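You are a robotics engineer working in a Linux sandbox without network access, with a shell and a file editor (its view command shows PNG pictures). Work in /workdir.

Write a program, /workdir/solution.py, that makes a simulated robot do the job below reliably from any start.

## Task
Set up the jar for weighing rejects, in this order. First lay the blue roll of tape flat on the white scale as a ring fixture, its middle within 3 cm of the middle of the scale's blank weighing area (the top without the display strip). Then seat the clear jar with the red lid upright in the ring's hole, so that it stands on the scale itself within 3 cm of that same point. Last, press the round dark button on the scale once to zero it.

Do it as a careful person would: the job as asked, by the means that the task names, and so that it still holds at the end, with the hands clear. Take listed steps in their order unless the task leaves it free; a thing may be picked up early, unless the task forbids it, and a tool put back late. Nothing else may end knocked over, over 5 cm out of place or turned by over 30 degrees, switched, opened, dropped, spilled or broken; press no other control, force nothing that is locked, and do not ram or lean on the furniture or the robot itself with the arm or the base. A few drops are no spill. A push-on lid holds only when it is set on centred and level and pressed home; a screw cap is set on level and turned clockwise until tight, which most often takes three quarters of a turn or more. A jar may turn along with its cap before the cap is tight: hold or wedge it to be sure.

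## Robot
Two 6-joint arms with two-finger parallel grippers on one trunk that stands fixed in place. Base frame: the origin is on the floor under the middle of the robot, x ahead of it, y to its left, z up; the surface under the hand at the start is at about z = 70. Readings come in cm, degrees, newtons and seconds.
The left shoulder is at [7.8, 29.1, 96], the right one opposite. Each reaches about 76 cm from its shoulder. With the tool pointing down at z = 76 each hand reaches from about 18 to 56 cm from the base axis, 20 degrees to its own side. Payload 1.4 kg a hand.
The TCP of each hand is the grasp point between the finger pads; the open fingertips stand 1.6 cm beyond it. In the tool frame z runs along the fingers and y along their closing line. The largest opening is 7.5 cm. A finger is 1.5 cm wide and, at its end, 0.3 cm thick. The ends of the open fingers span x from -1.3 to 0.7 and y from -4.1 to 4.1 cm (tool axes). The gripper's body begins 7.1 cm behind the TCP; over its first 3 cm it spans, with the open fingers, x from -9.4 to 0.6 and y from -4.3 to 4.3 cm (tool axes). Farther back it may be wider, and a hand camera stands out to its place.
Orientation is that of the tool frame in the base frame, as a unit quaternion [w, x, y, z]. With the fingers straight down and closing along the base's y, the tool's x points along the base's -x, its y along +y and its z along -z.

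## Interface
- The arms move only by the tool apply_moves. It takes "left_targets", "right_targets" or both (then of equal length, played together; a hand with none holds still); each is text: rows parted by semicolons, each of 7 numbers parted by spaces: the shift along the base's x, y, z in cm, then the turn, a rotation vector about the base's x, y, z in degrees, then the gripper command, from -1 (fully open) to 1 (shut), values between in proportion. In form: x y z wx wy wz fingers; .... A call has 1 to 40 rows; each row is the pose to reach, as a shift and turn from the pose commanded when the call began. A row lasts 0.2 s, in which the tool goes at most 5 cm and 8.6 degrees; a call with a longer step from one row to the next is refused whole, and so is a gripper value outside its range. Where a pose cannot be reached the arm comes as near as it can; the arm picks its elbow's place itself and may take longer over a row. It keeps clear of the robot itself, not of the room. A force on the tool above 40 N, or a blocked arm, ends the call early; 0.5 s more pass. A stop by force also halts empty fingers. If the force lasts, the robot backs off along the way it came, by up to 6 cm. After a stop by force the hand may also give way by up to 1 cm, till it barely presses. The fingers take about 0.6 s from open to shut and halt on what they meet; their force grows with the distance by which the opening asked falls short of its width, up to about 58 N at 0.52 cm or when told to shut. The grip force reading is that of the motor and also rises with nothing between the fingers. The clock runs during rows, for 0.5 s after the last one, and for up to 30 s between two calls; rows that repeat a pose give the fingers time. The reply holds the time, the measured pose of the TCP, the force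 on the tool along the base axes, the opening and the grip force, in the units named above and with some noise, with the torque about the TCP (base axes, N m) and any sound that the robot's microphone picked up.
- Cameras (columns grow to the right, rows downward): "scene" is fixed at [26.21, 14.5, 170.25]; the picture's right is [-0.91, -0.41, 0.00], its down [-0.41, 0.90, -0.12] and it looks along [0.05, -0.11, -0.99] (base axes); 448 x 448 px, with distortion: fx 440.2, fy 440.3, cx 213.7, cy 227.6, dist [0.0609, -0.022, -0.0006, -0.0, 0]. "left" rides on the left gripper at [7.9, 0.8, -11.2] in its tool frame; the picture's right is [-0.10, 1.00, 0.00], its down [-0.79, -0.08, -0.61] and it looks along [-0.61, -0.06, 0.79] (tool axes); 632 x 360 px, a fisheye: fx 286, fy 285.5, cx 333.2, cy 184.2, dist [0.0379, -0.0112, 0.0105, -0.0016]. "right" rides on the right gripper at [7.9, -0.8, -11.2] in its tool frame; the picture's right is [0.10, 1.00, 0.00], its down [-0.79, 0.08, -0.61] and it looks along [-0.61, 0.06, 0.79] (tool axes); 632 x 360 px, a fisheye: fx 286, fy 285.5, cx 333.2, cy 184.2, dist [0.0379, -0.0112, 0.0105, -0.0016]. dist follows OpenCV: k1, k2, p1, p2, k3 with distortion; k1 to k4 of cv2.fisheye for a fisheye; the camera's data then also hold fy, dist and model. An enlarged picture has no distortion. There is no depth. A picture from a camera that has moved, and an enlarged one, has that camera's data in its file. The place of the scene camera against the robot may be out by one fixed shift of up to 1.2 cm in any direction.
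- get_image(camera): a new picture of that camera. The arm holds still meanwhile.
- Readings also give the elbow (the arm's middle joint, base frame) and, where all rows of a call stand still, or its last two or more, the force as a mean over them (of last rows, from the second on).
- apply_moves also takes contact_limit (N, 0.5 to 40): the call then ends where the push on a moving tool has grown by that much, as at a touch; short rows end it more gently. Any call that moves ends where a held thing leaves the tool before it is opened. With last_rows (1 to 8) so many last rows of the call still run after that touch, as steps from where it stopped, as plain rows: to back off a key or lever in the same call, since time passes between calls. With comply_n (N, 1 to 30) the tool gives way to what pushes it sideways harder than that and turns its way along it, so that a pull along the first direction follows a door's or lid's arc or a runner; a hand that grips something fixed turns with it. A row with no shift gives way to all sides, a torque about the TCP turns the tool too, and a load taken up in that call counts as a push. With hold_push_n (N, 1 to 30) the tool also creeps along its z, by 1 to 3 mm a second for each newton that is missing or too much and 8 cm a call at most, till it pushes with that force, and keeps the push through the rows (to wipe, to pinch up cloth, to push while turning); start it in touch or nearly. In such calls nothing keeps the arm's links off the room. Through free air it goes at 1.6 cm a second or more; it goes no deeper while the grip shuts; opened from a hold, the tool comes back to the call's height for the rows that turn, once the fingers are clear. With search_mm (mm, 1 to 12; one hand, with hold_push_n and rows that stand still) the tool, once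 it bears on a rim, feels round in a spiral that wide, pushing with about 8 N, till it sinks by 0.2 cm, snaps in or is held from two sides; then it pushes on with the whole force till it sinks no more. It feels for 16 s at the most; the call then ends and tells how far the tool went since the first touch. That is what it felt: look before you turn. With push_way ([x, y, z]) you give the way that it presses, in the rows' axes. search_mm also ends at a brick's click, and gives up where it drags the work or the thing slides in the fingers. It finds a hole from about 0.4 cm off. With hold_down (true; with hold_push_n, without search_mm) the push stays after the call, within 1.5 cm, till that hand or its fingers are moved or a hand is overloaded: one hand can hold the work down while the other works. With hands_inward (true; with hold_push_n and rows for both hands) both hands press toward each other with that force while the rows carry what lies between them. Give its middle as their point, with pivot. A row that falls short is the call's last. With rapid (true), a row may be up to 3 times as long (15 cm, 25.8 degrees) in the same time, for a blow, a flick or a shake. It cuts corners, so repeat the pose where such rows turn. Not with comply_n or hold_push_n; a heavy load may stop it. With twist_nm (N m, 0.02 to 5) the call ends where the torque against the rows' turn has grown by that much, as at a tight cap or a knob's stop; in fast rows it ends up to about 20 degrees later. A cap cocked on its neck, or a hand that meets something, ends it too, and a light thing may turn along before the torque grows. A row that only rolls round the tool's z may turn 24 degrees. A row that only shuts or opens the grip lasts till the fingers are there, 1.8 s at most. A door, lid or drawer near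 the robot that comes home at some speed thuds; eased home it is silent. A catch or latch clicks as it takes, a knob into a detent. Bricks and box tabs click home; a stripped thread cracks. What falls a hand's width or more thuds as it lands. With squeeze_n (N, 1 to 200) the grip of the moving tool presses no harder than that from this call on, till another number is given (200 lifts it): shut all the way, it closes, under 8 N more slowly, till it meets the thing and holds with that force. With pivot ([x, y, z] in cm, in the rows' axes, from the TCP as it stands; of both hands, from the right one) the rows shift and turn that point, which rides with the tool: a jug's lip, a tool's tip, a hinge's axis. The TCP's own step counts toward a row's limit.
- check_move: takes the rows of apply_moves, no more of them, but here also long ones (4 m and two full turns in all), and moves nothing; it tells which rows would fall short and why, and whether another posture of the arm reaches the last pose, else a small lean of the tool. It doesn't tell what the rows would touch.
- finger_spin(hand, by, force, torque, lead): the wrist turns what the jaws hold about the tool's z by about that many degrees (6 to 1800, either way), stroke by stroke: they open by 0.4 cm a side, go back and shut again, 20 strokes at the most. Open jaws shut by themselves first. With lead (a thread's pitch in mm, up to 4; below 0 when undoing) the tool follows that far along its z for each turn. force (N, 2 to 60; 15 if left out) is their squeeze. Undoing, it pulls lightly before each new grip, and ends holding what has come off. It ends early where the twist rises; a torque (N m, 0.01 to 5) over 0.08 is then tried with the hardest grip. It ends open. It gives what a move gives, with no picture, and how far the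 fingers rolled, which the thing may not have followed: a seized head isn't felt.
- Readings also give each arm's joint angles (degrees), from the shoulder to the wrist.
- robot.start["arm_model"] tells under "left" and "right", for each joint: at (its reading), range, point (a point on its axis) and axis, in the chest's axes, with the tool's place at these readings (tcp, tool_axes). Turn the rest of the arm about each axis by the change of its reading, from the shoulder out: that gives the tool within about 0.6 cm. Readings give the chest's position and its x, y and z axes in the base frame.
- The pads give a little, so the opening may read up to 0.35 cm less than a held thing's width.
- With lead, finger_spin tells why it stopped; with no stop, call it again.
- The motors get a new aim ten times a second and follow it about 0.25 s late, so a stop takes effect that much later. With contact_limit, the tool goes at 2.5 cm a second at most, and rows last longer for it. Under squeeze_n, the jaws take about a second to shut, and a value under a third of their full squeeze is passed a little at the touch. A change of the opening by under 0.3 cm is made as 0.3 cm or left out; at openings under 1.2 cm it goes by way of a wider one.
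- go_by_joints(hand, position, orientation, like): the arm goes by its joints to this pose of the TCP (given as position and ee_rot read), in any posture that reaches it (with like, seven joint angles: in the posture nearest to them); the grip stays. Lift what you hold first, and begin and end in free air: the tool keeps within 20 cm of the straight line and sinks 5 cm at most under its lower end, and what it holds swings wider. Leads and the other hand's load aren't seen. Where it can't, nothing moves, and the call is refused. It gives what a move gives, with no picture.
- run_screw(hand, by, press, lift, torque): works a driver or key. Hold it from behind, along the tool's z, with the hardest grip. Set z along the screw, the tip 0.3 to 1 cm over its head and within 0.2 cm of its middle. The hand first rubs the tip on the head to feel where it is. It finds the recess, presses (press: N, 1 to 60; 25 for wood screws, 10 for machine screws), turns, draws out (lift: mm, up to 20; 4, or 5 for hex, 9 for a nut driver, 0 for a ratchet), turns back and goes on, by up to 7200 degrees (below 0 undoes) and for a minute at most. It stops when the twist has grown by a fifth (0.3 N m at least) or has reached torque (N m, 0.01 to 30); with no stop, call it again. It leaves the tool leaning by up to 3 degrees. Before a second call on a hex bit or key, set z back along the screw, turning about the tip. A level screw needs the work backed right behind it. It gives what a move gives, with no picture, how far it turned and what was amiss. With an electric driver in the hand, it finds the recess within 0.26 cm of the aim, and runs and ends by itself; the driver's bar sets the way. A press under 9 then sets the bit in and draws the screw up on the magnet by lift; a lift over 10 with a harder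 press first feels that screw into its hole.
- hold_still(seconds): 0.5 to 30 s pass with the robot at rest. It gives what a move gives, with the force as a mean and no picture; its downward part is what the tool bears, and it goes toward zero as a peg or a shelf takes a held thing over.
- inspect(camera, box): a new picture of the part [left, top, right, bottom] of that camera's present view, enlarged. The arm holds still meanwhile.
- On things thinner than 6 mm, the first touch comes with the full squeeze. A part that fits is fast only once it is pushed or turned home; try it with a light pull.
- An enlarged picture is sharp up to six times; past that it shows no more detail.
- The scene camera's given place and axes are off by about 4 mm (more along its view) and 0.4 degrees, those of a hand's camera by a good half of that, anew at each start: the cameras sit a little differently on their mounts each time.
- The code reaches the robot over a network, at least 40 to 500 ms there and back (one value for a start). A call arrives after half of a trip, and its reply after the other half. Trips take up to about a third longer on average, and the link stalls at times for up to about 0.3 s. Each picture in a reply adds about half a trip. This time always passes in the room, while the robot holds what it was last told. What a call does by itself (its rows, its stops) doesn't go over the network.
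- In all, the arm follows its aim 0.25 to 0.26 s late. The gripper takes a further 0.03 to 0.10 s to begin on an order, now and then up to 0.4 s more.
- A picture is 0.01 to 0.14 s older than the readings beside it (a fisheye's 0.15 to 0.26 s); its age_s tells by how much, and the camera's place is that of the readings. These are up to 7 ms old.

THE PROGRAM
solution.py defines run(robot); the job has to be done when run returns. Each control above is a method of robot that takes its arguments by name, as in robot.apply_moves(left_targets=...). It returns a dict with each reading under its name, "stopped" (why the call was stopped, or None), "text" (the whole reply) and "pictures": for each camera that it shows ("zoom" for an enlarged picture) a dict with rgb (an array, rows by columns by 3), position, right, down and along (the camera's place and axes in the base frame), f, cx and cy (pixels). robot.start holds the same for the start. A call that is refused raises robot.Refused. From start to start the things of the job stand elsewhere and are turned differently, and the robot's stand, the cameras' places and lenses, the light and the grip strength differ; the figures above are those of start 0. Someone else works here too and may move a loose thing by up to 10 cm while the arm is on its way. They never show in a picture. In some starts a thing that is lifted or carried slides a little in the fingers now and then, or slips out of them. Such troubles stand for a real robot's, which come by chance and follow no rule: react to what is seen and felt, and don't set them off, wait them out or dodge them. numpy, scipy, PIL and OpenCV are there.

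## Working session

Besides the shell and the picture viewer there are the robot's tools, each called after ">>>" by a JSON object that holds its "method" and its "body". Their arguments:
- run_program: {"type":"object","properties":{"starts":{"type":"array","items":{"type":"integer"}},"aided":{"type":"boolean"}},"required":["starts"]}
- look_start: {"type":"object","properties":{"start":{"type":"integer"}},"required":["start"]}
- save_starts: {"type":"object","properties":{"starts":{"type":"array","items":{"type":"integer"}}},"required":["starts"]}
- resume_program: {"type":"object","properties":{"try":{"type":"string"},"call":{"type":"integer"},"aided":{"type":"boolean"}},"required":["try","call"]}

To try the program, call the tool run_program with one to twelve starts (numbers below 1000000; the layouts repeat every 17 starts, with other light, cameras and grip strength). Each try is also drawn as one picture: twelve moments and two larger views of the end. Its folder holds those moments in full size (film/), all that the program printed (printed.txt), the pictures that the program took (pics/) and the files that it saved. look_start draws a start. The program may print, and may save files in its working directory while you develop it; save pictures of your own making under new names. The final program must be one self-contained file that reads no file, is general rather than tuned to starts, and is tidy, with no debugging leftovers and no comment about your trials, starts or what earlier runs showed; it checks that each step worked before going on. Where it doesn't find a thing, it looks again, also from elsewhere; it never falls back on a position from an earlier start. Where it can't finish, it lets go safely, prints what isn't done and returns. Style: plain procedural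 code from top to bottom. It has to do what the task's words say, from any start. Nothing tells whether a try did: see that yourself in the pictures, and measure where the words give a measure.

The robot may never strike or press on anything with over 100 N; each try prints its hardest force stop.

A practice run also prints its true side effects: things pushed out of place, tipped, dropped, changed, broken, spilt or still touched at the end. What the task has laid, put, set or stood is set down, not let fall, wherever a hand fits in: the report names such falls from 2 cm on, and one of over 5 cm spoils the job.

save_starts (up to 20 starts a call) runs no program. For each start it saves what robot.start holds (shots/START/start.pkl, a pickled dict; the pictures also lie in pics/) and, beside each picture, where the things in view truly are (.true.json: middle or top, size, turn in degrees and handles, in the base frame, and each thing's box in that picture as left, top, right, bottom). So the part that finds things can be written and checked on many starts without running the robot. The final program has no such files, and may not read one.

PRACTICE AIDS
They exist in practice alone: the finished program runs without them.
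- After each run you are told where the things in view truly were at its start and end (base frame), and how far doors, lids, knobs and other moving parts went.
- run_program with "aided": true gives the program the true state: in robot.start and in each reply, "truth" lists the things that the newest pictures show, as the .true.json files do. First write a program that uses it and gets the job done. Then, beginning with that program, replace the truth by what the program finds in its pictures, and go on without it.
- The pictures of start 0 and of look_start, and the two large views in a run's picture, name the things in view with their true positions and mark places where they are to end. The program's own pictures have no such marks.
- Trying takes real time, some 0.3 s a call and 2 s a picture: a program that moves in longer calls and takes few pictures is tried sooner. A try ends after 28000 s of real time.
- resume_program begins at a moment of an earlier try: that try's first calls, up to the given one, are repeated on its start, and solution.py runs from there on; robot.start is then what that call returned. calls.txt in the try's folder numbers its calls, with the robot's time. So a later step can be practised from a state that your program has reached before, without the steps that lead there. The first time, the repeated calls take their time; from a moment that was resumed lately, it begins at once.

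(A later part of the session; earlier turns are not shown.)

>>> {"method": "run_program", "body": {"starts": [51,52,53,54,55,56,57,58,59], "aided": true}}

```text
start 51: the program ran to its end; ended at 123 s after 115 calls; force stops 0; side effects: none; picture: runs/023_start51/film.png
truly, at the start (base frame, cm): masking tape middle [35.5, -23.3, 71.2], turned 160.0 degrees; kitchen scale pan top [46.8, 2.0, 71.8], turned -90.0 degrees; reject jar middle [45.7, 36.7, 74.4], turned -119.0 degrees; kitchen scale tare button middle [36.4, -3.5, 71.9], slid to -0.0 (shut 0.0, open 0.2); jar lid middle [45.7, 36.7, 78.4], turned -119.0 degrees; kitchen scale middle [45.0, 2.0, 70.9], turned -90.0 degrees
truly, at the end (base frame, cm): masking tape middle [47.0, 2.3, 73.0], turned -170.0 degrees; kitchen scale pan top [46.8, 2.0, 71.8], turned -90.0 degrees; reject jar middle [47.2, 2.2, 76.2], turned -164.0 degrees; kitchen scale tare button middle [36.4, -3.5, 71.9], slid to -0.0 (shut 0.0, open 0.2); jar lid middle [47.2, 2.2, 80.2], turned -164.0 degrees; desk lamp middle [67.5, 31.6, 92.8], turned 20.0 degrees; rubber stamp middle [63.0, 22.0, 73.4], turned -95.0 degrees; kitchen scale middle [45.0, 2.0, 70.9], turned -90.0 degrees; green parts tray middle [66.5, -31.0, 71.7], turned 84.0 degrees
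truly, parts that move: kitchen scale tare button slides from 0 (shut) to 2 (open) mm: -0 at the start, -0 to 2 on the way, -0 at the end; cord lock button slides from 0 (shut) to 3 (open) mm: -0 at the start, -0 to -0 on the way, -0 at the end; desk lamp switch slides from 0 (shut) to 2 (open) mm: -0 at the start, -0 to -0 on the way, -0 at the end

start 52: the program ran to its end; ended at 213 s after 193 calls; force stops 0; side effects: none; picture: runs/023_start52/film.png
truly, at the start (base frame, cm): masking tape middle [42.9, -37.7, 71.2], turned -173.0 degrees; kitchen scale pan top [41.8, -3.0, 71.8], turned -90.0 degrees; reject jar middle [33.0, 11.0, 74.4], turned -62.0 degrees; kitchen scale tare button middle [31.4, -8.5, 71.9], slid to -0.0 (shut 0.0, open 0.2); jar lid middle [33.0, 11.0, 78.4], turned -62.0 degrees; kitchen scale middle [40.0, -3.0, 70.9], turned -90.0 degrees; rubber stamp middle [58.0, 17.0, 73.4], turned -95.0 degrees; desk lamp middle [62.5, 26.6, 92.8], turned 20.0 degrees; green parts tray middle [61.5, -36.0, 71.7], turned 84.0 degrees
truly, at the end (base frame, cm): masking tape middle [41.8, -2.9, 73.0], turned 177.0 degrees; kitchen scale pan top [41.8, -3.0, 71.8], turned -90.0 degrees; reject jar middle [41.9, -3.1, 76.2], turned -62.0 degrees; kitchen scale tare button middle [31.4, -8.5, 71.9], slid to -0.0 (shut 0.0, open 0.2); desk lamp middle [62.5, 26.6, 92.8], turned 20.0 degrees; jar lid middle [41.9, -3.1, 80.2], turned -62.0 degrees; rubber stamp middle [58.0, 17.0, 73.4], turned -95.0 degrees; kitchen scale middle [40.0, -3.0, 70.9], turned -90.0 degrees; green parts tray middle [61.5, -36.0, 71.7], turned 84.0 degrees; desk lamp switch middle [64.4, 34.9, 72.2], slid to -0.0 (shut 0.0, open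 0.2); white parts tray middle [60.5, -55.0, 71.5], turned 93.0 degrees
truly, parts that move: kitchen scale tare button slides from 0 (shut) to 2 (open) mm: -0 at the start, -0 to 2 on the way, -0 at the end; desk lamp switch slides from 0 (shut) to 2 (open) mm: -0 at the start, -0 to -0 on the way, -0 at the end; cord lock button slides from 0 (shut) to 3 (open) mm: -0 at the start, -0 to -0 on the way, -0 at the end

start 53: the program ran to its end; ended at 185 s after 149 calls; force stops 0; side effects: none; picture: runs/023_start53/film.png
truly, at the start (base frame, cm): masking tape middle [33.0, -21.9, 71.2], turned 0.0 degrees; kitchen scale pan top [41.8, 2.0, 71.8], turned -90.0 degrees; reject jar middle [32.8, 30.2, 74.4], turned -146.0 degrees; kitchen scale tare button middle [31.4, -3.5, 71.9], slid to -0.0 (shut 0.0, open 0.2); jar lid middle [32.8, 30.2, 78.4], turned -146.0 degrees; kitchen scale middle [40.0, 2.0, 70.9], turned -90.0 degrees; rubber stamp middle [58.0, 22.0, 73.4], turned -95.0 degrees; desk lamp middle [62.5, 31.6, 92.8], turned 20.0 degrees; desk lamp switch middle [64.4, 40.0, 72.2], slid to -0.0 (shut 0.0, open 0.2); green parts tray middle [61.5, -31.0, 71.7], turned 84.0 degrees; index card middle [74.0, 23.0, 70.0], turned -88.0 degrees
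truly, at the end (base frame, cm): masking tape middle [41.9, 2.3, 73.0], turned 17.0 degrees; kitchen scale pan top [41.8, 2.0, 71.8], turned -90.0 degrees; reject jar middle [41.8, 2.2, 76.2], turned 150.0 degrees; kitchen scale tare button middle [31.4, -3.5, 71.9], slid to -0.0 (shut 0.0, open 0.2); desk lamp middle [62.5, 31.6, 92.8], turned 20.0 degrees; jar lid middle [41.8, 2.2, 80.2], turned 150.0 degrees; rubber stamp middle [58.0, 22.0, 73.4], turned -95.0 degrees; green parts tray middle [61.5, -31.0, 71.7], turned 84.0 degrees; kitchen scale middle [40.0, 2.0, 70.9], turned -90.0 degrees; desk lamp switch middle [64.4, 40.0, 72.2], slid to -0.0 (shut 0.0, open 0.2); white parts tray middle [60.5, -50.0, 71.5], turned 93.0 degrees
truly, parts that move: kitchen scale tare button slides from 0 (shut) to 2 (open) mm: -0 at the start, -0 to 2 on the way, -0 at the end; desk lamp switch slides from 0 (shut) to 2 (open) mm: -0 at the start, -0 to -0 on the way, -0 at the end; cord lock button slides from 0 (shut) to 3 (open) mm: -0 at the start, -0 to -0 on the way, -0 at the end

start 54: the program ran to its end; ended at 156 s after 156 calls; force stops 0; side effects: none; picture: runs/023_start54/film.png
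truly, at the start (base frame, cm): masking tape middle [47.1, -19.7, 71.2], turned -45.0 degrees; kitchen scale pan top [46.8, 7.0, 71.8], turned -90.0 degrees; reject jar middle [44.1, 29.4, 74.4], turned 178.0 degrees; kitchen scale tare button middle [36.4, 1.5, 71.9], slid to -0.0 (shut 0.0, open 0.2); jar lid middle [44.1, 29.4, 78.4], turned 178.0 degrees; kitchen scale middle [45.0, 7.0, 70.9], turned -90.0 degrees; rubber stamp middle [63.0, 27.0, 73.4], turned -95.0 degrees; desk lamp middle [67.5, 36.6, 92.8], turned 20.0 degrees
truly, at the end (base frame, cm): masking tape middle [46.4, 7.9, 73.0], turned -42.0 degrees; kitchen scale pan top [46.8, 7.0, 71.8], turned -90.0 degrees; reject jar middle [46.3, 7.7, 76.2], turned 147.0 degrees; kitchen scale tare button middle [36.4, 1.5, 71.9], slid to -0.0 (shut 0.0, open 0.2); jar lid middle [46.3, 7.7, 80.2], turned 147.0 degrees; kitchen scale middle [45.0, 7.0, 70.9], turned -90.0 degrees; desk lamp middle [67.5, 36.6, 92.8], turned 20.0 degrees; rubber stamp middle [63.0, 27.0, 73.4], turned -95.0 degrees; green parts tray middle [66.5, -26.0, 71.7], turned 84.0 degrees; white parts tray middle [65.5, -45.0, 71.5], turned 93.0 degrees
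truly, parts that move: kitchen scale tare button slides from 0 (shut) to 2 (open) mm: -0 at the start, -0 to 2 on the way, -0 at the end; desk lamp switch slides from 0 (shut) to 2 (open) mm: -0 at the start, -0 to -0 on the way, -0 at the end

start 55: the program ran to its end; ended at 118 s after 117 calls; force stops 0; side effects: none; picture: runs/023_start55/film.png
truly, at the start (base frame, cm): masking tape middle [35.0, -25.9, 71.2], turned 148.0 degrees; kitchen scale pan top [46.8, 2.0, 71.8], turned -90.0 degrees; reject jar middle [33.3, 26.7, 74.4], turned -70.0 degrees; kitchen scale tare button middle [36.4, -3.5, 71.9], slid to -0.0 (shut 0.0, open 0.2); jar lid middle [33.3, 26.7, 78.4], turned -71.0 degrees; kitchen scale middle [45.0, 2.0, 70.9], turned -90.0 degrees; rubber stamp middle [63.0, 22.0, 73.4], turned -95.0 degrees
truly, at the end (base frame, cm): masking tape middle [46.7, 2.3, 73.0], turned 178.0 degrees; kitchen scale pan top [46.8, 2.0, 71.8], turned -90.0 degrees; reject jar middle [46.8, 2.1, 76.2], turned -101.0 degrees; kitchen scale tare button middle [36.4, -3.5, 71.9], slid to -0.0 (shut 0.0, open 0.2); jar lid middle [46.8, 2.1, 80.2], turned -101.0 degrees; desk lamp middle [67.5, 31.6, 92.8], turned 20.0 degrees; rubber stamp middle [63.0, 22.0, 73.4], turned -95.0 degrees; kitchen scale middle [45.0, 2.0, 70.9], turned -90.0 degrees; green parts tray middle [66.5, -31.0, 71.7], turned 84.0 degrees
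truly, parts that move: kitchen scale tare button slides from 0 (shut) to 2 (open) mm: -0 at the start, -0 to 2 on the way, -0 at the end; cord lock button slides from 0 (shut) to 3 (open) mm: -0 at the start, -0 to -0 on the way, -0 at the end; desk lamp switch slides from 0 (shut) to 2 (open) mm: -0 at the start, -0 to -0 on the way, -0 at the end

start 56: the program ran to its end; ended at 108 s after 111 calls; force stops 0; side effects: none; picture: runs/023_start56/film.png
truly, at the start (base frame, cm): masking tape middle [34.3, -31.6, 71.2], turned 151.0 degrees; kitchen scale pan top [46.8, 2.0, 71.8], turned -90.0 degrees; reject jar middle [30.7, 25.3, 74.4], turned 100.0 degrees; kitchen scale tare button middle [36.4, -3.5, 71.9], slid to -0.0 (shut 0.0, open 0.2); jar lid middle [30.7, 25.3, 78.4], turned 100.0 degrees; kitchen scale middle [45.0, 2.0, 70.9], turned -90.0 degrees; rubber stamp middle [63.0, 22.0, 73.4], turned -95.0 degrees
truly, at the end (base frame, cm): masking tape middle [46.8, 2.3, 73.0], turned -163.0 degrees; kitchen scale pan top [46.8, 2.0, 71.8], turned -90.0 degrees; reject jar middle [46.8, 2.1, 76.2], turned 25.0 degrees; kitchen scale tare button middle [36.4, -3.5, 71.9], slid to -0.0 (shut 0.0, open 0.2); jar lid middle [46.8, 2.1, 80.2], turned 25.0 degrees; desk lamp middle [67.5, 31.6, 92.8], turned 20.0 degrees; rubber stamp middle [63.0, 22.0, 73.4], turned -95.0 degrees; kitchen scale middle [45.0, 2.0, 70.9], turned -90.0 degrees; green parts tray middle [66.5, -31.0, 71.7], turned 84.0 degrees
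truly, parts that move: kitchen scale tare button slides from 0 (shut) to 2 (open) mm: -0 at the start, -0 to 2 on the way, -0 at the end; cord lock button slides from 0 (shut) to 3 (open) mm: -0 at the start, -0 to -0 on the way, -0 at the end; desk lamp switch slides from 0 (shut) to 2 (open) mm: -0 at the start, -0 to -0 on the way, -0 at the end

start 57: the program ran to its end; ended at 424 s after 285 calls; force stops 0; side effects: none; picture: runs/023_start57/film.png
truly, at the start (base frame, cm): masking tape middle [36.8, -25.7, 71.2], turned -102.0 degrees; kitchen scale pan top [41.8, 2.0, 71.8], turned -90.0 degrees; reject jar middle [34.8, 17.0, 74.4], turned 143.0 degrees; kitchen scale tare button middle [31.4, -3.5, 71.9], slid to -0.0 (shut 0.0, open 0.2); jar lid middle [34.8, 17.0, 78.4], turned 143.0 degrees; kitchen scale middle [40.0, 2.0, 70.9], turned -90.0 degrees; rubber stamp middle [58.0, 22.0, 73.4], turned -95.0 degrees; desk lamp middle [62.5, 31.6, 92.8], turned 20.0 degrees
truly, at the end (base frame, cm): masking tape middle [41.5, 2.4, 73.0], turned -56.0 degrees; kitchen scale pan top [41.8, 2.0, 71.8], turned -90.0 degrees; reject jar middle [41.5, 2.3, 76.2], turned 150.0 degrees; kitchen scale tare button middle [31.4, -3.5, 71.9], slid to -0.0 (shut 0.0, open 0.2); desk lamp middle [62.5, 31.6, 92.8], turned 20.0 degrees; jar lid middle [41.5, 2.3, 80.2], turned 150.0 degrees; rubber stamp middle [58.3, 21.8, 73.4], turned -94.0 degrees; green parts tray middle [61.5, -31.0, 71.7], turned 84.0 degrees; kitchen scale middle [40.0, 2.0, 70.9], turned -90.0 degrees; desk lamp switch middle [64.4, 40.0, 72.2], slid to -0.0 (shut 0.0, open 0.2); white parts tray middle [60.5, -50.0, 71.5], turned 93.0 degrees
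truly, parts that move: kitchen scale tare button slides from 0 (shut) to 2 (open) mm: -0 at the start, -0 to 2 on the way, -0 at the end; desk lamp switch slides from 0 (shut) to 2 (open) mm: -0 at the start, -0 to -0 on the way, -0 at the end; cord lock button slides from 0 (shut) to 3 (open) mm: -0 at the start, -0 to -0 on the way, -0 at the end

start 58: the program ran to its end; ended at 119 s after 113 calls; force stops 0; side effects: none; picture: runs/023_start58/film.png
truly, at the start (base frame, cm): masking tape middle [32.3, -19.2, 71.2], turned -111.0 degrees; kitchen scale pan top [41.8, 2.0, 71.8], turned -90.0 degrees; reject jar middle [39.7, 16.5, 74.4], turned 105.0 degrees; kitchen scale tare button middle [31.4, -3.5, 71.9], slid to -0.0 (shut 0.0, open 0.2); jar lid middle [39.7, 16.5, 78.4], turned 105.0 degrees; kitchen scale middle [40.0, 2.0, 70.9], turned -90.0 degrees; rubber stamp middle [58.0, 22.0, 73.4], turned -95.0 degrees; desk lamp middle [62.5, 31.6, 92.8], turned 20.0 degrees
truly, at the end (base frame, cm): masking tape middle [41.6, 2.1, 73.0], turned -87.0 degrees; kitchen scale pan top [41.8, 2.0, 71.8], turned -90.0 degrees; reject jar middle [41.9, 1.7, 76.2], turned 75.0 degrees; kitchen scale tare button middle [31.4, -3.5, 71.9], slid to -0.0 (shut 0.0, open 0.2); desk lamp middle [62.5, 31.6, 92.8], turned 20.0 degrees; jar lid middle [41.9, 1.7, 80.2], turned 75.0 degrees; rubber stamp middle [58.0, 22.0, 73.4], turned -95.0 degrees; green parts tray middle [61.5, -31.0, 71.7], turned 84.0 degrees; kitchen scale middle [40.0, 2.0, 70.9], turned -90.0 degrees; desk lamp switch middle [64.4, 39.9, 72.2], slid to -0.0 (shut 0.0, open 0.2); white parts tray middle [60.5, -50.0, 71.5], turned 93.0 degrees
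truly, parts that move: kitchen scale tare button slides from 0 (shut) to 2 (open) mm: -0 at the start, -0 to 2 on the way, -0 at the end; desk lamp switch slides from 0 (shut) to 2 (open) mm: -0 at the start, -0 to -0 on the way, -0 at the end; cord lock button slides from 0 (shut) to 3 (open) mm: -0 at the start, -0 to -0 on the way, -0 at the end

start 59: the program ran to its end; ended at 118 s after 111 calls; force stops 0; side effects: none; picture: runs/023_start59/film.png
truly, at the start (base frame, cm): masking tape middle [35.4, -17.0, 71.2], turned -87.0 degrees; kitchen scale pan top [41.8, 7.0, 71.8], turned -90.0 degrees; reject jar middle [36.7, 26.2, 74.4], turned -6.0 degrees; kitchen scale tare button middle [31.4, 1.5, 71.9], slid to -0.0 (shut 0.0, open 0.2); jar lid middle [36.7, 26.2, 78.4], turned -6.0 degrees; kitchen scale middle [40.0, 7.0, 70.9], turned -90.0 degrees; rubber stamp middle [58.0, 27.0, 73.4], turned -95.0 degrees; desk lamp middle [62.5, 36.6, 92.8], turned 20.0 degrees; green parts tray middle [61.5, -26.0, 71.7], turned 84.0 degrees
truly, at the end (base frame, cm): masking tape middle [42.0, 7.4, 73.0], turned -59.0 degrees; kitchen scale pan top [41.8, 7.0, 71.8], turned -90.0 degrees; reject jar middle [42.4, 7.1, 76.2], turned -36.0 degrees; kitchen scale tare button middle [31.4, 1.5, 71.9], slid to -0.0 (shut 0.0, open 0.2); jar lid middle [42.4, 7.1, 80.2], turned -36.0 degrees; desk lamp middle [62.5, 36.6, 92.8], turned 20.0 degrees; rubber stamp middle [58.0, 27.0, 73.4], turned -95.0 degrees; kitchen scale middle [40.0, 7.0, 70.9], turned -90.0 degrees; green parts tray middle [61.5, -26.0, 71.7], turned 84.0 degrees; white parts tray middle [60.5, -45.0, 71.5], turned 93.0 degrees; desk lamp switch middle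 [64.4, 44.9, 72.2], slid to -0.0 (shut 0.0, open 0.2)
truly, parts that move: kitchen scale tare button slides from 0 (shut) to 2 (open) mm: -0 at the start, -0 to 2 on the way, -0 at the end; desk lamp switch slides from 0 (shut) to 2 (open) mm: -0 at the start, -0 to -0 on the way, -0 at the end; cord lock button slides from 0 (shut) to 3 (open) mm: -0 at the start, -0 to -0 on the way, -0 at the end
```

```bash
cd /workdir; python dev/summ.py 23 | sed -e 's/MOVED/MV/g' | cut -c1-400
```

```text
023_start51 116 calls 120s 0.4@73.0 0.4@76.2 d0.2 Done. 103 click
023_start52 194 calls 210s 0.1@73.0 0.1@76.2 d0.2 Done. 52 MV tape [-5.5 -4.2  0. ] tilt 0 | 71 held tape tilt 4 | 181 click
023_start53 150 calls 181s 0.3@73.0 0.2@76.2 d0.1 Done. 8 MV tape [-0.4  5.3  0. ] tilt 0 | 9 MV tape [-0.1  1.4  0.1] tilt 0 | 10 MV tape [-0.1  1.4 -0.1] tilt 0 | 137 click
023_start54 157 calls 154s 1.0@73.0 0.9@76.2 d0.2 Done. 73 STOP the held thing left the tool;  | 73 let  jar [ 0.5 -4.5 -5.3] tilt 0 | 94 STOP the held thing left the tool;  | 94 let  jar [ 0.1 -0.4 -3.9] tilt 0 | 144 click
023_start55 118 calls 116s 0.3@73.0 0.1@76.2 d0.2 Done. 8 MV tape [3.2 5.4 0. ] tilt 0 | 105 click
023_start56 112 calls 107s 0.3@73.0 0.1@76.2 d0.2 Done. 99 click
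023_start57 286 calls 418s 0.5@73.0 0.4@76.2 d0.1 Done. 61 STOP the held thing left the tool;  | 61 let  jar [ 0.9 -1.7 -2.5] tilt 0 | 80 STOP the held thing left the tool;  | 80 let  jar [-0.9  0.3  0. ] tilt 0 | 112 STOP the held thing left the tool;  | 112 let  jar [ 3.9 -4.6 -1.2] tilt 2 | 113 MV  jar [ 0.   0.5 -0.1] tilt 9 | 114 MV  jar [ 3.5 11.3 -0.7] tilt 143 | 115 MV  jar [ 9.2  6.5 -2.2
023_start58 114 calls 117s 0.2@73.0 0.3@76.2 d0.5 Done. 8 MV tape [ 0.4 -5.2  0. ] tilt 0 | 101 click
023_start59 112 calls 116s 0.4@73.0 0.6@76.2 d0.5 Done. 99 click
```

```bash
cd /workdir && ls dev && wc -l dev/vis.py dev/act.py dev/wrap.py solution.py && cat dev/vis.py
```

```text
act.py
base.py
brief.sh
e1.py
lines.py
mont.py
scen.py
show.py
summ.py
t_arm.py
t_bias.py
t_col.py
t_false.py
t_firm.py
t_fric.py
t_geo.py
t_held.py
t_lie.py
t_lying.py
t_map.py
t_mask.py
t_plan.py
t_reach.py
t_seq.py
t_slip.py
t_tip.py
t_tip2.py
t_vis.py
v1
v2
v3
vis.py
wrap.py
   447 dev/vis.py
   570 dev/act.py
    30 dev/wrap.py
  1047 solution.py
  2094 total
"""Lay the roll of tape on the scale, seat the jar in it, and zero the scale.

Lengths are in cm and angles in degrees. Poses are 4 x 4 matrices in the base frame; a thing's pose has
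its origin in the middle of its foot and z along its axis. A grip is the hand's pose in the thing's axes.
"""
import contextlib
import itertools

import cv2
import numpy as np
from scipy.optimize import least_squares
from scipy.spatial.transform import Rotation, Slerp

STEPS = {"ring": "laying the ring on the scale", "jar": "seating the jar in the ring", "button": "zeroing the scale"}
MOST_MOVES = 12

# The things. The scale's x axis points away from its display.
TABLE_Z = 70.0
WORK_AREA = np.array([[12.0, -62.0], [64.0, 62.0]])
RING_R, CORE_R, HOLE_R, RING_H = 5.6, 4.1, 3.8, 2.5
JAR_R, JAR_H, SHOULDER_H, LID_R, LID_H = 3.2, 9.1, 6.4, 2.73, 1.5
PROPPED_H, PROPPED_PITCH = 6.2, 20
SCALE_HALF, SCALE_CORNER, SCALE_H, PLATE_H = np.array([11.0, 8.5]), 2.4, 1.8, 0.4
DISPLAY_HALF, BUTTON_R, BUTTON_H = np.array([1.2, 3.0]), 0.85, 0.3
PAN = np.array([1.8, 0.0, SCALE_H])
DISPLAY = np.array([-8.6, 0.0, SCALE_H])
BUTTON = np.array([-8.6, -5.5, SCALE_H + BUTTON_H])
RADIUS = {"ring": RING_R, "jar": JAR_R}
HEIGHT = {"ring": RING_H, "jar": JAR_H, "scale": SCALE_H}
LEAST_FIRMNESS = {"ring": 0.25, "jar": 0.52, "scale": 0.25}

# The hands.
HANDS, SIDE, SHARED_STRIP = ("left", "right"), {"left": 1, "right": -1}, 12
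FULL_OPENING, TIP = 7.5, 1.6
TIP_MARKS = np.array([[0.34, -4.0, TIP], [0.34, 4.0, TIP]])
LOOKOUTS = ((31, 32, 95), (24, 46, 98), (38, 16, 97))
GRIP_HEIGHT = {"ring": 2.1, "jar": 5.0}
LEANS = {"ring": (0, 10, 20), "jar": (0, 10, 20, 35)}
SQUEEZE = {"ring": 30, "jar": 15}
PAD_OFFSET = {"ring": 0.6, "jar": 0.3}
GRIP_WIDTH = {"ring": RING_R - HOLE_R, "jar": 2 * JAR_R}
GRIP_OPENING = {"ring": 4.6, "jar": FULL_OPENING}
GRIP_BITE, FIRST_LOOK = 0.7, 14
CLEARANCE = {"ring": 3.2, "jar": 2.3}
JOINT_MARGINS = np.array([10, 10, 0, 38, 12, 15, 20])
OUT_OF_REACH = 500.0


# ---- Geometry ----

def turn(rotvec):
    return Rotation.from_rotvec(rotvec, degrees=True).as_matrix()


def pose(position, rotvec=(0, 0, 0)):
    result = np.eye(4)
    result[:3, :3], result[:3, 3] = turn(rotvec), position
    return result


def shifted(place, shift, rotvec=(0, 0, 0)):
    """The pose shifted and turned about its own origin, in the base's axes."""
    result = pose(place[:3, 3] + shift, rotvec)
    result[:3, :3] = result[:3, :3] @ place[:3, :3]
    return result


def raised(place, rise):
    return shifted(place, [0, 0, rise])


def placed(points, place):
    return points @ place[:3, :3].T + place[:3, 3]


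def apart(first, second):
    """Level distance between two poses."""
    return np.linalg.norm(first[:2, 3] - second[:2, 3])


def askew(first, second):
    """Angle between the orientations of two poses."""
    return np.degrees(Rotation.from_matrix(first[:3, :3].T @ second[:3, :3]).magnitude())


def heading(way):
    return np.degrees(np.arctan2(way[1], way[0]))


def circle(count):
    a = np.linspace(0, 2 * np.pi, count, endpoint=False)
    return np.c_[np.cos(a), np.sin(a)]


def beside_scale(scale, points):
    """How far points lie outside the scale's outline (below 0 over it)."""
    over = np.abs(placed(points, np.linalg.inv(scale))[..., :2]) - SCALE_HALF + SCALE_CORNER
    return np.linalg.norm(np.maximum(over, 0), axis=-1) + np.minimum(np.max(over, axis=-1), 0) - SCALE_CORNER


def resting(scale, name, xy):
    """The pose in which the ring or the jar rests at a place: on the table, on the scale, or across its edge."""
    foot = np.r_[xy, TABLE_Z]
    gap = np.inf if scale is None else beside_scale(scale, foot)
    if gap < 0:
        return pose(foot + [0, 0, SCALE_H])
    if name == "jar" or gap > RING_R - 0.6:
        return pose(foot)
    slope = np.arctan(SCALE_H / (RING_R + gap))
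    outward = (beside_scale(scale, foot + 0.01 * np.eye(3)) - gap) / 0.01
    return pose(foot + [0, 0, RING_R * np.sin(slope)], np.degrees(slope) * np.cross([0, 0, 1], outward))


def lying(lid, yaw, pitch=0):
    """The pose of the jar on its side, from the middle of its lid and the direction in which that points."""
    return pose(lid, [0, 0, yaw]) @ pose(0, [0, 90 - pitch, 0]) @ pose([0, 0, LID_H / 2 - JAR_H])


def is_upright(place):
    return place[2, 2] > 0.8


# ---- Pictures ----

def project(view, points):
    """Pixels at which a view shows base-frame points."""
    p = (np.atleast_2d(points) - view["pose"][:3, 3]) @ view["pose"][:3, :3]
    k = view.get("dist")
    if view.get("model") == "fisheye":
        r = np.hypot(p[:, 0], p[:, 1]) + 1e-9
        a = np.arctan2(r, p[:, 2])
        xy = p[:, :2] * (a * np.polyval([*k[::-1], 1.0], np.minimum(a, 1.5) ** 2) / r)[:, None]
    else:
        xy = p[:, :2] / np.maximum(p[:, 2:], 1e-3)
        if k is not None:
            x, y = np.clip(xy, -1.2, 1.2).T
            r2 = x * x + y * y
            gain = np.polyval([k[4], k[1], k[0], 1.0], r2)
            xy = np.c_[x * gain + 2 * k[2] * x * y + k[3] * (r2 + 2 * x * x),
                       y * gain + 2 * k[3] * x * y + k[2] * (r2 + 2 * y * y)]
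    return xy * [view["f"], view.get("fy", view["f"])] + [view["cx"], view["cy"]]


def sample(image, pixels, outside=0.0):
    """An image's values at a two-dimensional array of pixels."""
    return cv2.remap(image, pixels.astype(np.float32), None, cv2.INTER_LINEAR, borderValue=(outside,) * 4)


def make_view(picture):
    """A picture with its camera's pose and its colour classes."""
    axes = Rotation.from_matrix(np.array([picture["right"], picture["down"], picture["along"]], float).T)
    view = {**picture, "pose": pose(picture["position"], axes.as_rotvec(degrees=True))}
    r, g, b = cv2.split(cv2.GaussianBlur(picture["rgb"].astype(np.float32), (0, 0), 0.7))
    high, low = np.maximum(np.maximum(r, g), b), np.minimum(np.minimum(r, g), b)
    level = np.percentile(high, 85)
    blue = (b - r > 0.16 * (b + r) + 6) & (b > g + 4)
    red = (np.minimum(r - 2 * g + b, r - b) > 0.3 * r + 6) & (r > 0.25 * level)
    white = (low > 0.6 * high) & (high > 0.5 * level) & ~blue
    dark = (high < 0.42 * level) & (low > 0.4 * high) & ~blue & ~red
    for name, mask in (("blue", blue), ("red", red), ("white", white), ("dark", dark)):
        view[name] = mask.astype(np.float32)
    view["shade"] = {"blue": (b - r) / level, "red": (r - 2 * g + b) / level, "white": b / level, "grey": r / level}
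    view["pivot"] = view["pose"][:3, 3]
    return view


def tilted(view, tilt):
    """The view with its camera turned about its pivot by a small tilt about the base's x and y."""
    return {**view, "pose": pose(view["pivot"], [*tilt, 0]) @ pose(-view["pivot"]) @ view["pose"]}


def table_grid(z, step):
    """Points at height z over the work area and a margin round it."""
    return np.stack(np.meshgrid(*(np.arange(a - 8, b + 8, step) for a, b in WORK_AREA.T), [z], indexing="ij"), -1)[:, :, 0]


def from_above(view, image, z, step, outside=0.0):
    """An image of the view as seen from straight above, at height z; also the x, y of its cells."""
    grid = table_grid(z, step)
    return sample(image, project(view, grid.reshape(-1, 3)).reshape(*grid.shape[:2], 2), outside), grid[..., :2]


def template_grid(reach, step):
    line = np.arange(-round(reach / step), round(reach / step) + 1) * step
    return np.stack(np.meshgrid(line, line, indexing="ij"), -1)


def best_match(image, grid, area, inner, rims):
    """Where in the area the image's mean under the inner template most exceeds its weighted means under the rims."""
    kernel = inner / inner.sum() - sum(weight * rim / rim.sum() for weight, rim in rims)
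    score = cv2.filter2D(image, -1, kernel.astype(np.float32), borderType=cv2.BORDER_CONSTANT)
    inside = np.all((grid >= area[0]) & (grid <= area[1]), axis=-1)
    cell = np.unravel_index(np.argmax(np.where(inside, score, -9)), score.shape)
    return score[cell], grid[cell]


def spot_round(view, name, scale):
    """Rough pose of the ring or the upright jar; None if it does not show."""
    step = 0.3
    r = np.linalg.norm(template_grid(8.5, step), axis=-1)
    if name == "ring":
        colour, z, template = "blue", RING_H - 0.3, ((r > CORE_R) & (r < RING_R), [(1, r < 3), (1, (r > 7) & (r < 8.5))])
    else:
        colour, z, template = "red", JAR_H - LID_H / 2, (r < LID_R, [(2, (r > 4) & (r < 5.5))])
    foot = TABLE_Z + SCALE_H
    for _ in range(2):
        score, xy = best_match(*from_above(view, view[colour], foot + z, step), WORK_AREA, *template)
        place = resting(scale, name, xy)
        if place[2, 3] == foot:
            break
        foot = place[2, 3]
    return place if score > 0.3 else None


def wall_contrast(view, jar):
    """How clearly the view shows the two sides of the jar's clear body at this pose."""
    side = np.cross(view["pose"][:3, 3] - jar[:3, 3], jar[:3, 2])
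    axis = placed(np.outer(np.linspace(0.5, JAR_H - LID_H - 1.5, 12), [0, 0, 1]), jar)
    inner, outer = (sample(view["shade"]["white"], np.array([
        project(view, axis + sign * r * side / np.linalg.norm(side)) for sign in (-1, 1)])) for r in (JAR_R - 0.6, JAR_R + 0.8))
    return np.min(np.median(np.abs(inner - outer), axis=1))


def lid_in_sight(view, jar):
    """Points of the lid (the jar's axes) that neither the lid itself nor the jar's body hides from the view."""
    eye = placed(view["pose"][:3, 3], np.linalg.inv(jar))
    points = np.vstack([np.c_[LID_R * circle(36), np.full(36, z)] for z in np.linspace(JAR_H - LID_H, JAR_H, 5)])
    rays = eye - points
    facing = (np.sum(rays[:, :2] * points[:, :2], axis=1) > 0) | ((points[:, 2] == JAR_H) & (eye[2] > JAR_H))
    at_shoulder = points + rays * (points[:, 2:] - SHOULDER_H) / np.maximum(-rays[:, 2:], 1e-3)
    return points[facing & (np.linalg.norm(at_shoulder[:, :2], axis=1) > JAR_R - 0.2)]


def fit_lid(view, blob, lid, yaw, pitch):
    """Fit a fallen jar to the pixels of its lid, from a first guess: (misfit, pose). A level jar is kept level."""
    ways, size = circle(24), np.linalg.norm(lid - view["pose"][:3, 3]) / view["f"]
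    extent = np.max(np.argwhere(blob)[:, ::-1] @ ways.T, axis=0) + 0.4
    stiffness = np.array([0, 0, 0.2, 0, 0.015, 2] if pitch else [0, 0, 0.5, 0, 1, 2])

    def jar_at(x):
        return lying(lid + x[:3], yaw + x[3], pitch + x[4])

    def misses(x, points):
        shown = project(view, placed(points, jar_at(x)))
        return np.r_[(np.max(shown @ ways.T, axis=0) - extent) * size + x[5], stiffness * x]

    x = np.zeros(6)
    for _ in range(3):
        points = lid_in_sight(view, jar_at(x))
        if not len(points):
            return np.inf, jar_at(x)
        fit = least_squares(misses, x, x_scale="jac", max_nfev=6, args=(points,))
        x = fit.x
    return fit.cost, jar_at(x)


def spot_lying(view, scale, ring, known):
    """Pose of the jar on its side or propped on the ring, from the outline of its lid; None if it does not show.

    Its body lies on that side of the lid where its walls show, in the ring's hole, or where its known pose has it.
    """
    eye, cells, best = view["pose"][:3, 3], table_grid(TABLE_Z + JAR_R, 0.5).reshape(-1, 3), (0.08, None)
    pixels, mask = project(view, cells), cv2.morphologyEx(view["red"], cv2.MORPH_OPEN, np.ones((3, 3)))
    _, labels, stats, centres = cv2.connectedComponentsWithStats(mask.astype(np.uint8))
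    for label in np.flatnonzero(stats[1:, cv2.CC_STAT_AREA] > 80) + 1:
        offsets = np.linalg.norm(pixels - centres[label], axis=1)
        middle = cells[np.argmin(offsets)]
        if offsets.min() > 8 or not 3 < np.max(stats[label, 2:4]) * np.linalg.norm(middle - eye) / view["f"] < 9:
            continue
        guesses = [(resting(scale, "jar", middle[:2])[:3, 3] + [0, 0, JAR_R], 0)]
        if ring is not None:
            propped = middle + (eye - middle) * (ring[2, 3] + PROPPED_H - middle[2]) / (eye[2] - middle[2])
            guesses += [(propped, PROPPED_PITCH)] if apart(pose(propped), ring) < JAR_H else []
        for (lid, pitch), yaw in itertools.product(guesses, range(0, 360, 45)):
            misfit, jar = fit_lid(view, labels == label, lid, yaw, pitch)
            score = wall_contrast(view, jar) - 0.2 * misfit + (0 if known is None else 0.1 * jar[:3, 2] @ known[:3, 2])
            score += 0.15 if pitch and apart(jar, ring) < RING_R else 0
            if misfit < 0.4 and score > best[0] and not is_upright(jar):
                best = (score, jar)
                note('lying', placed(np.array([0, 0, 4.4]), jar), placed(np.array([0, 0, 8.35]), jar), round(np.degrees(np.arccos(jar[2, 2]))), round(misfit, 3), round(wall_contrast(view, jar), 3))
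    return best[1]


def spot_scale(view, known):
    """Rough pose of the scale, close to its known pose if there is one; None if it does not show."""
    step = 0.5
    likeness = view["white"] + 0.5 * np.maximum(view["blue"], view["red"]) + 0.3 * view["dark"]
    image, grid = from_above(view, likeness, TABLE_Z + SCALE_H, step, 0.3)
    area, yaws, best = WORK_AREA, np.arange(-90, 90, 6), (0.4, None)
    if known is not None:
        area, yaws, best = known[:2, 3] + [[-7], [7]], heading(known[:, 0]) + np.arange(-9, 10, 3), (0.2, None)
    for yaw in yaws:
        gap = np.max(np.abs(template_grid(17, step) @ turn([0, 0, yaw])[:2, :2]) - SCALE_HALF, axis=-1)
        score, xy = best_match(image, grid, area, gap < 0, [(1, (gap > 0) & (gap < 2.5))])
        if score > best[0]:
            best = (score, pose([*xy, TABLE_Z], [0, 0, yaw]))
    return best[1]


def face_scale(view, scale):
    """The scale's pose, turned so that its display and button lie where the picture shows them."""
    spots = np.vstack([BUTTON[:2] + 0.6 * circle(8), DISPLAY[:2] + box_outline(DISPLAY_HALF - 0.4, 0)[0]])
    covers = np.maximum(view["dark"], np.maximum(view["blue"], view["red"]))
    choices = []
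    for place in (scale, shifted(scale, 0, [0, 0, 180])):
        pixels = project(view, placed(np.c_[spots, np.full(len(spots), SCALE_H)], place))[None]
        light = np.minimum(sample(view["shade"]["grey"], pixels), 0.9)
        choices.append((np.mean(np.where(sample(covers, pixels, 1.0) > 0.5, 0.75, light)), place))
    return min(choices, key=lambda choice: choice[0])[1]


def box_outline(half, corner, spacing=0.6):
    """Points along a rounded rectangle and their outward directions."""
    points, outward = [], []
    for axis in (0, 1):
        along = np.arange(corner - half[1 - axis] + spacing / 2, half[1 - axis] - corner, spacing)
        for sign in (-1, 1):
            normal = np.eye(2)[axis] * sign
            points.append(normal * half + np.outer(along, np.eye(2)[1 - axis]))
            outward.append(np.tile(normal, (len(along), 1)))
    if corner:
        ways = circle(24)[np.arange(24) % 6 > 0]
        points.append(np.sign(ways) * (half - corner) + corner * ways)
        outward.append(ways)
    return np.vstack(points), np.vstack(outward)


def outlines(name, eye):
    """A thing's edges as seen from the eye, in its own axes: (points, directions out of the colour, colour)."""
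    if name == "ring":
        ways = circle(72)
        rims = [(RING_R * ways, ways, RING_H, RING_H, "blue"), (CORE_R * ways, -ways, RING_H, 0, "blue")]
    elif name == "jar":
        rims = [(LID_R * circle(60), circle(60), JAR_H, LID_H, "red")]
    else:
        frame, ways = box_outline(DISPLAY_HALF, 0)
        rims = [(*box_outline(SCALE_HALF, SCALE_CORNER), SCALE_H, PLATE_H, "white"),
                (DISPLAY[:2] + frame, -ways, SCALE_H, 0, "grey"),
                (BUTTON[:2] + BUTTON_R * circle(16), -circle(16), BUTTON[2], BUTTON_H, "grey")]
    return [(np.c_[points, top - depth * (np.sum((eye[:2] - points) * outward, axis=1) > 0)],
             np.c_[outward, np.zeros(len(outward))], colour) for points, outward, top, depth, colour in rims]


def find_edges(view, place, points, outward, colour, reach):
    """For each outline point the picture's edge within reach of it: (pixel, normal, whether there is one)."""
    pixels = project(view, placed(points, place))
    tangent = project(view, placed(points + 0.05 * np.cross([0, 0, 1], outward), place)) - pixels
    across = project(view, placed(points + 0.05 * outward, place)) - pixels
    normal = np.c_[tangent[:, 1], -tangent[:, 0]] / (np.linalg.norm(tangent, axis=1, keepdims=True) + 1e-9)
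    normal *= np.sign(np.sum(normal * across, axis=1, keepdims=True))
    span = max(2.5, reach * np.median(np.linalg.norm(tangent, axis=1)) / 0.05)
    offsets = np.arange(-span - 2.5, span + 2.51, 0.5)
    lines = pixels[:, None] + offsets[None, :, None] * normal[:, None]
    shade = sample(view["shade"][colour], lines)
    own = sample(view["white" if colour == "grey" else colour], lines, np.nan)
    fall = shade[:, 4:-6] - shade[:, 6:-4] + shade[:, 3:-7] - shade[:, 7:-3]
    valid = (np.fmax(own[:, :-10], own[:, 2:-8]) > 0.5) & np.isfinite(own[:, :-10] + own[:, 10:])
    if colour != "grey":
        valid &= (np.fmin(own[:, 10:], own[:, 8:-2]) < 0.5) & (sample(view["dark"], lines)[:, 10:] < 0.5)
    peak = np.zeros_like(valid)
    peak[:, 1:-1] = (fall[:, 1:-1] >= fall[:, :-2]) & (fall[:, 1:-1] > fall[:, 2:])
    score = np.where(valid & peak, fall * (1 - 0.4 * np.abs(offsets[5:-5]) / span), 0)
    rows, k = np.arange(len(score)), np.clip(np.argmax(score, axis=1), 1, fall.shape[1] - 2)
    before, here, after = (fall[rows, k + d] for d in (-1, 0, 1))
    shift = offsets[k + 5] + 0.25 * (after - before) / np.maximum(2 * here - before - after, 1e-6)
    return pixels + shift[:, None] * normal, normal, score[rows, k] > 0.04


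def damped(errors, softness):
    """Errors with the large ones made small, so that stray edges count for little."""
    return np.sign(errors) * softness * np.sqrt(np.log1p((errors / softness) ** 2))


def refine(view, things, slack):
    """Fit the things' poses, the camera's tilt and the things' common height to the picture's edges.

    slack says how far each may be off: six numbers (shift, turn) for a thing, three (tilt, height) under "view".
    Gives the poses, the tilt, and for each thing how firmly the edges fix it in its weakest direction (0 to 1).
    """
    limits = np.concatenate([slack[name] for name in ("view", *things)])
    free = limits > 0

    def unpack(x):
        values = np.zeros(len(limits))
        values[free] = x
        moved = {name: shifted(place, change[:3] + [0, 0, values[2]], change[3:])
                 for (name, place), change in zip(things.items(), values[3:].reshape(-1, 6))}
        return tilted(view, values[:2]), moved, values[:2]

    def misses(x, edges):
        seen, moved, _ = unpack(x)
        return [np.sum((project(seen, placed(points, moved[name])) - pixels) * normal, axis=1)
                for name, points, _, pixels, normal in edges]

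    x = np.zeros(np.sum(free))
    for reach, softness in ((1.5, 3.0), (1.0, 2.0), (0.6, 1.0), (0.3, 0.6), (0.2, 0.5)):
        seen, moved, _ = unpack(x)
        edges, counts = [], dict.fromkeys(things, 0)
        for name, place in moved.items():
            for points, outward, colour in outlines(name, placed(seen["pose"][:3, 3], np.linalg.inv(place))):
                if colour != "grey" or reach < 1:
                    pixels, normal, found = find_edges(seen, place, points, outward, colour, reach)
                    edges.append((name, points[found], outward[found, :2], pixels[found], normal[found]))
                    counts[name] += len(found)
        x = least_squares(lambda x: np.r_[damped(np.concatenate(misses(x, edges)), softness), x / limits[free]],
                          x, max_nfev=12).x
    support = {name: np.zeros((2, 2)) for name in things}
    for (name, _, outward, _, _), errors in zip(edges, misses(x, edges)):
        fitting = outward[np.abs(errors) < 1.0]
        support[name] += 2 * fitting.T @ fitting / counts[name]
    return *unpack(x)[1:], {name: np.linalg.eigvalsh(support[name])[0] for name in things}


def lid_drop(view, jar):
    """How much lower than at this pose of the jar the view shows its lid's near edge; 0 if that does not show."""
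    eye, step, span = placed(view["pose"][:3, 3], np.linalg.inv(jar)), 0.05, 16
    drops, sides = np.meshgrid(np.arange(-3, 9, step), np.radians(heading(eye) + np.arange(-30, 31, 5)))
    wall = np.stack([LID_R * np.cos(sides), LID_R * np.sin(sides), JAR_H - LID_H - drops], -1).reshape(-1, 3)
    red = sample(view["red"], project(view, placed(wall, jar)).reshape(*drops.shape, 2)).mean(axis=0)
    fall = np.convolve(red, np.repeat([-1, 1], span) / span, "valid")
    return drops[0, np.argmax(fall) + span] if fall.max() > 0.6 else 0.0


def find_tip(view, guess):
    """The pixel of a fingertip near the guess, or None if it does not stand out."""
    offsets = np.arange(-16, 16.1, 0.5)
    window = guess + np.stack(np.meshgrid(offsets, offsets), -1)
    patch = cv2.GaussianBlur(sample(view["rgb"].max(axis=2).astype(np.float32), window), (0, 0), 1)
    black, around = np.percentile(patch[-12:], 10), np.percentile(patch[:40], 30)
    if around < 2 * black:
        return None
    count, labels = cv2.connectedComponents((patch < (black + around) / 2).astype(np.uint8))
    finger = labels == np.argmax(np.bincount(labels[-1], minlength=count + 1)[1:]) + 1
    top = np.argmax(finger.any(axis=1))
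    if not 2 < top < len(offsets) - 12 or finger[top + 8].sum() > 26:
        return None
    return window[top:top + 8][finger[top:top + 8]].mean(axis=0)


def measure_mount(view, hand_pose):
    """How far the hand's camera sits from its given place (tool axes), from the open fingertips; or None."""
    tips = [find_tip(view, pixel) for pixel in project(view, placed(TIP_MARKS, hand_pose))]
    if any(tip is None for tip in tips):
        return None
    fit = least_squares(lambda shift: np.r_[(project(view, placed(TIP_MARKS - shift, hand_pose)) - tips).ravel(),
                                            1.5 * shift], np.zeros(3))
    return fit.x if fit.cost < 3 else None
```

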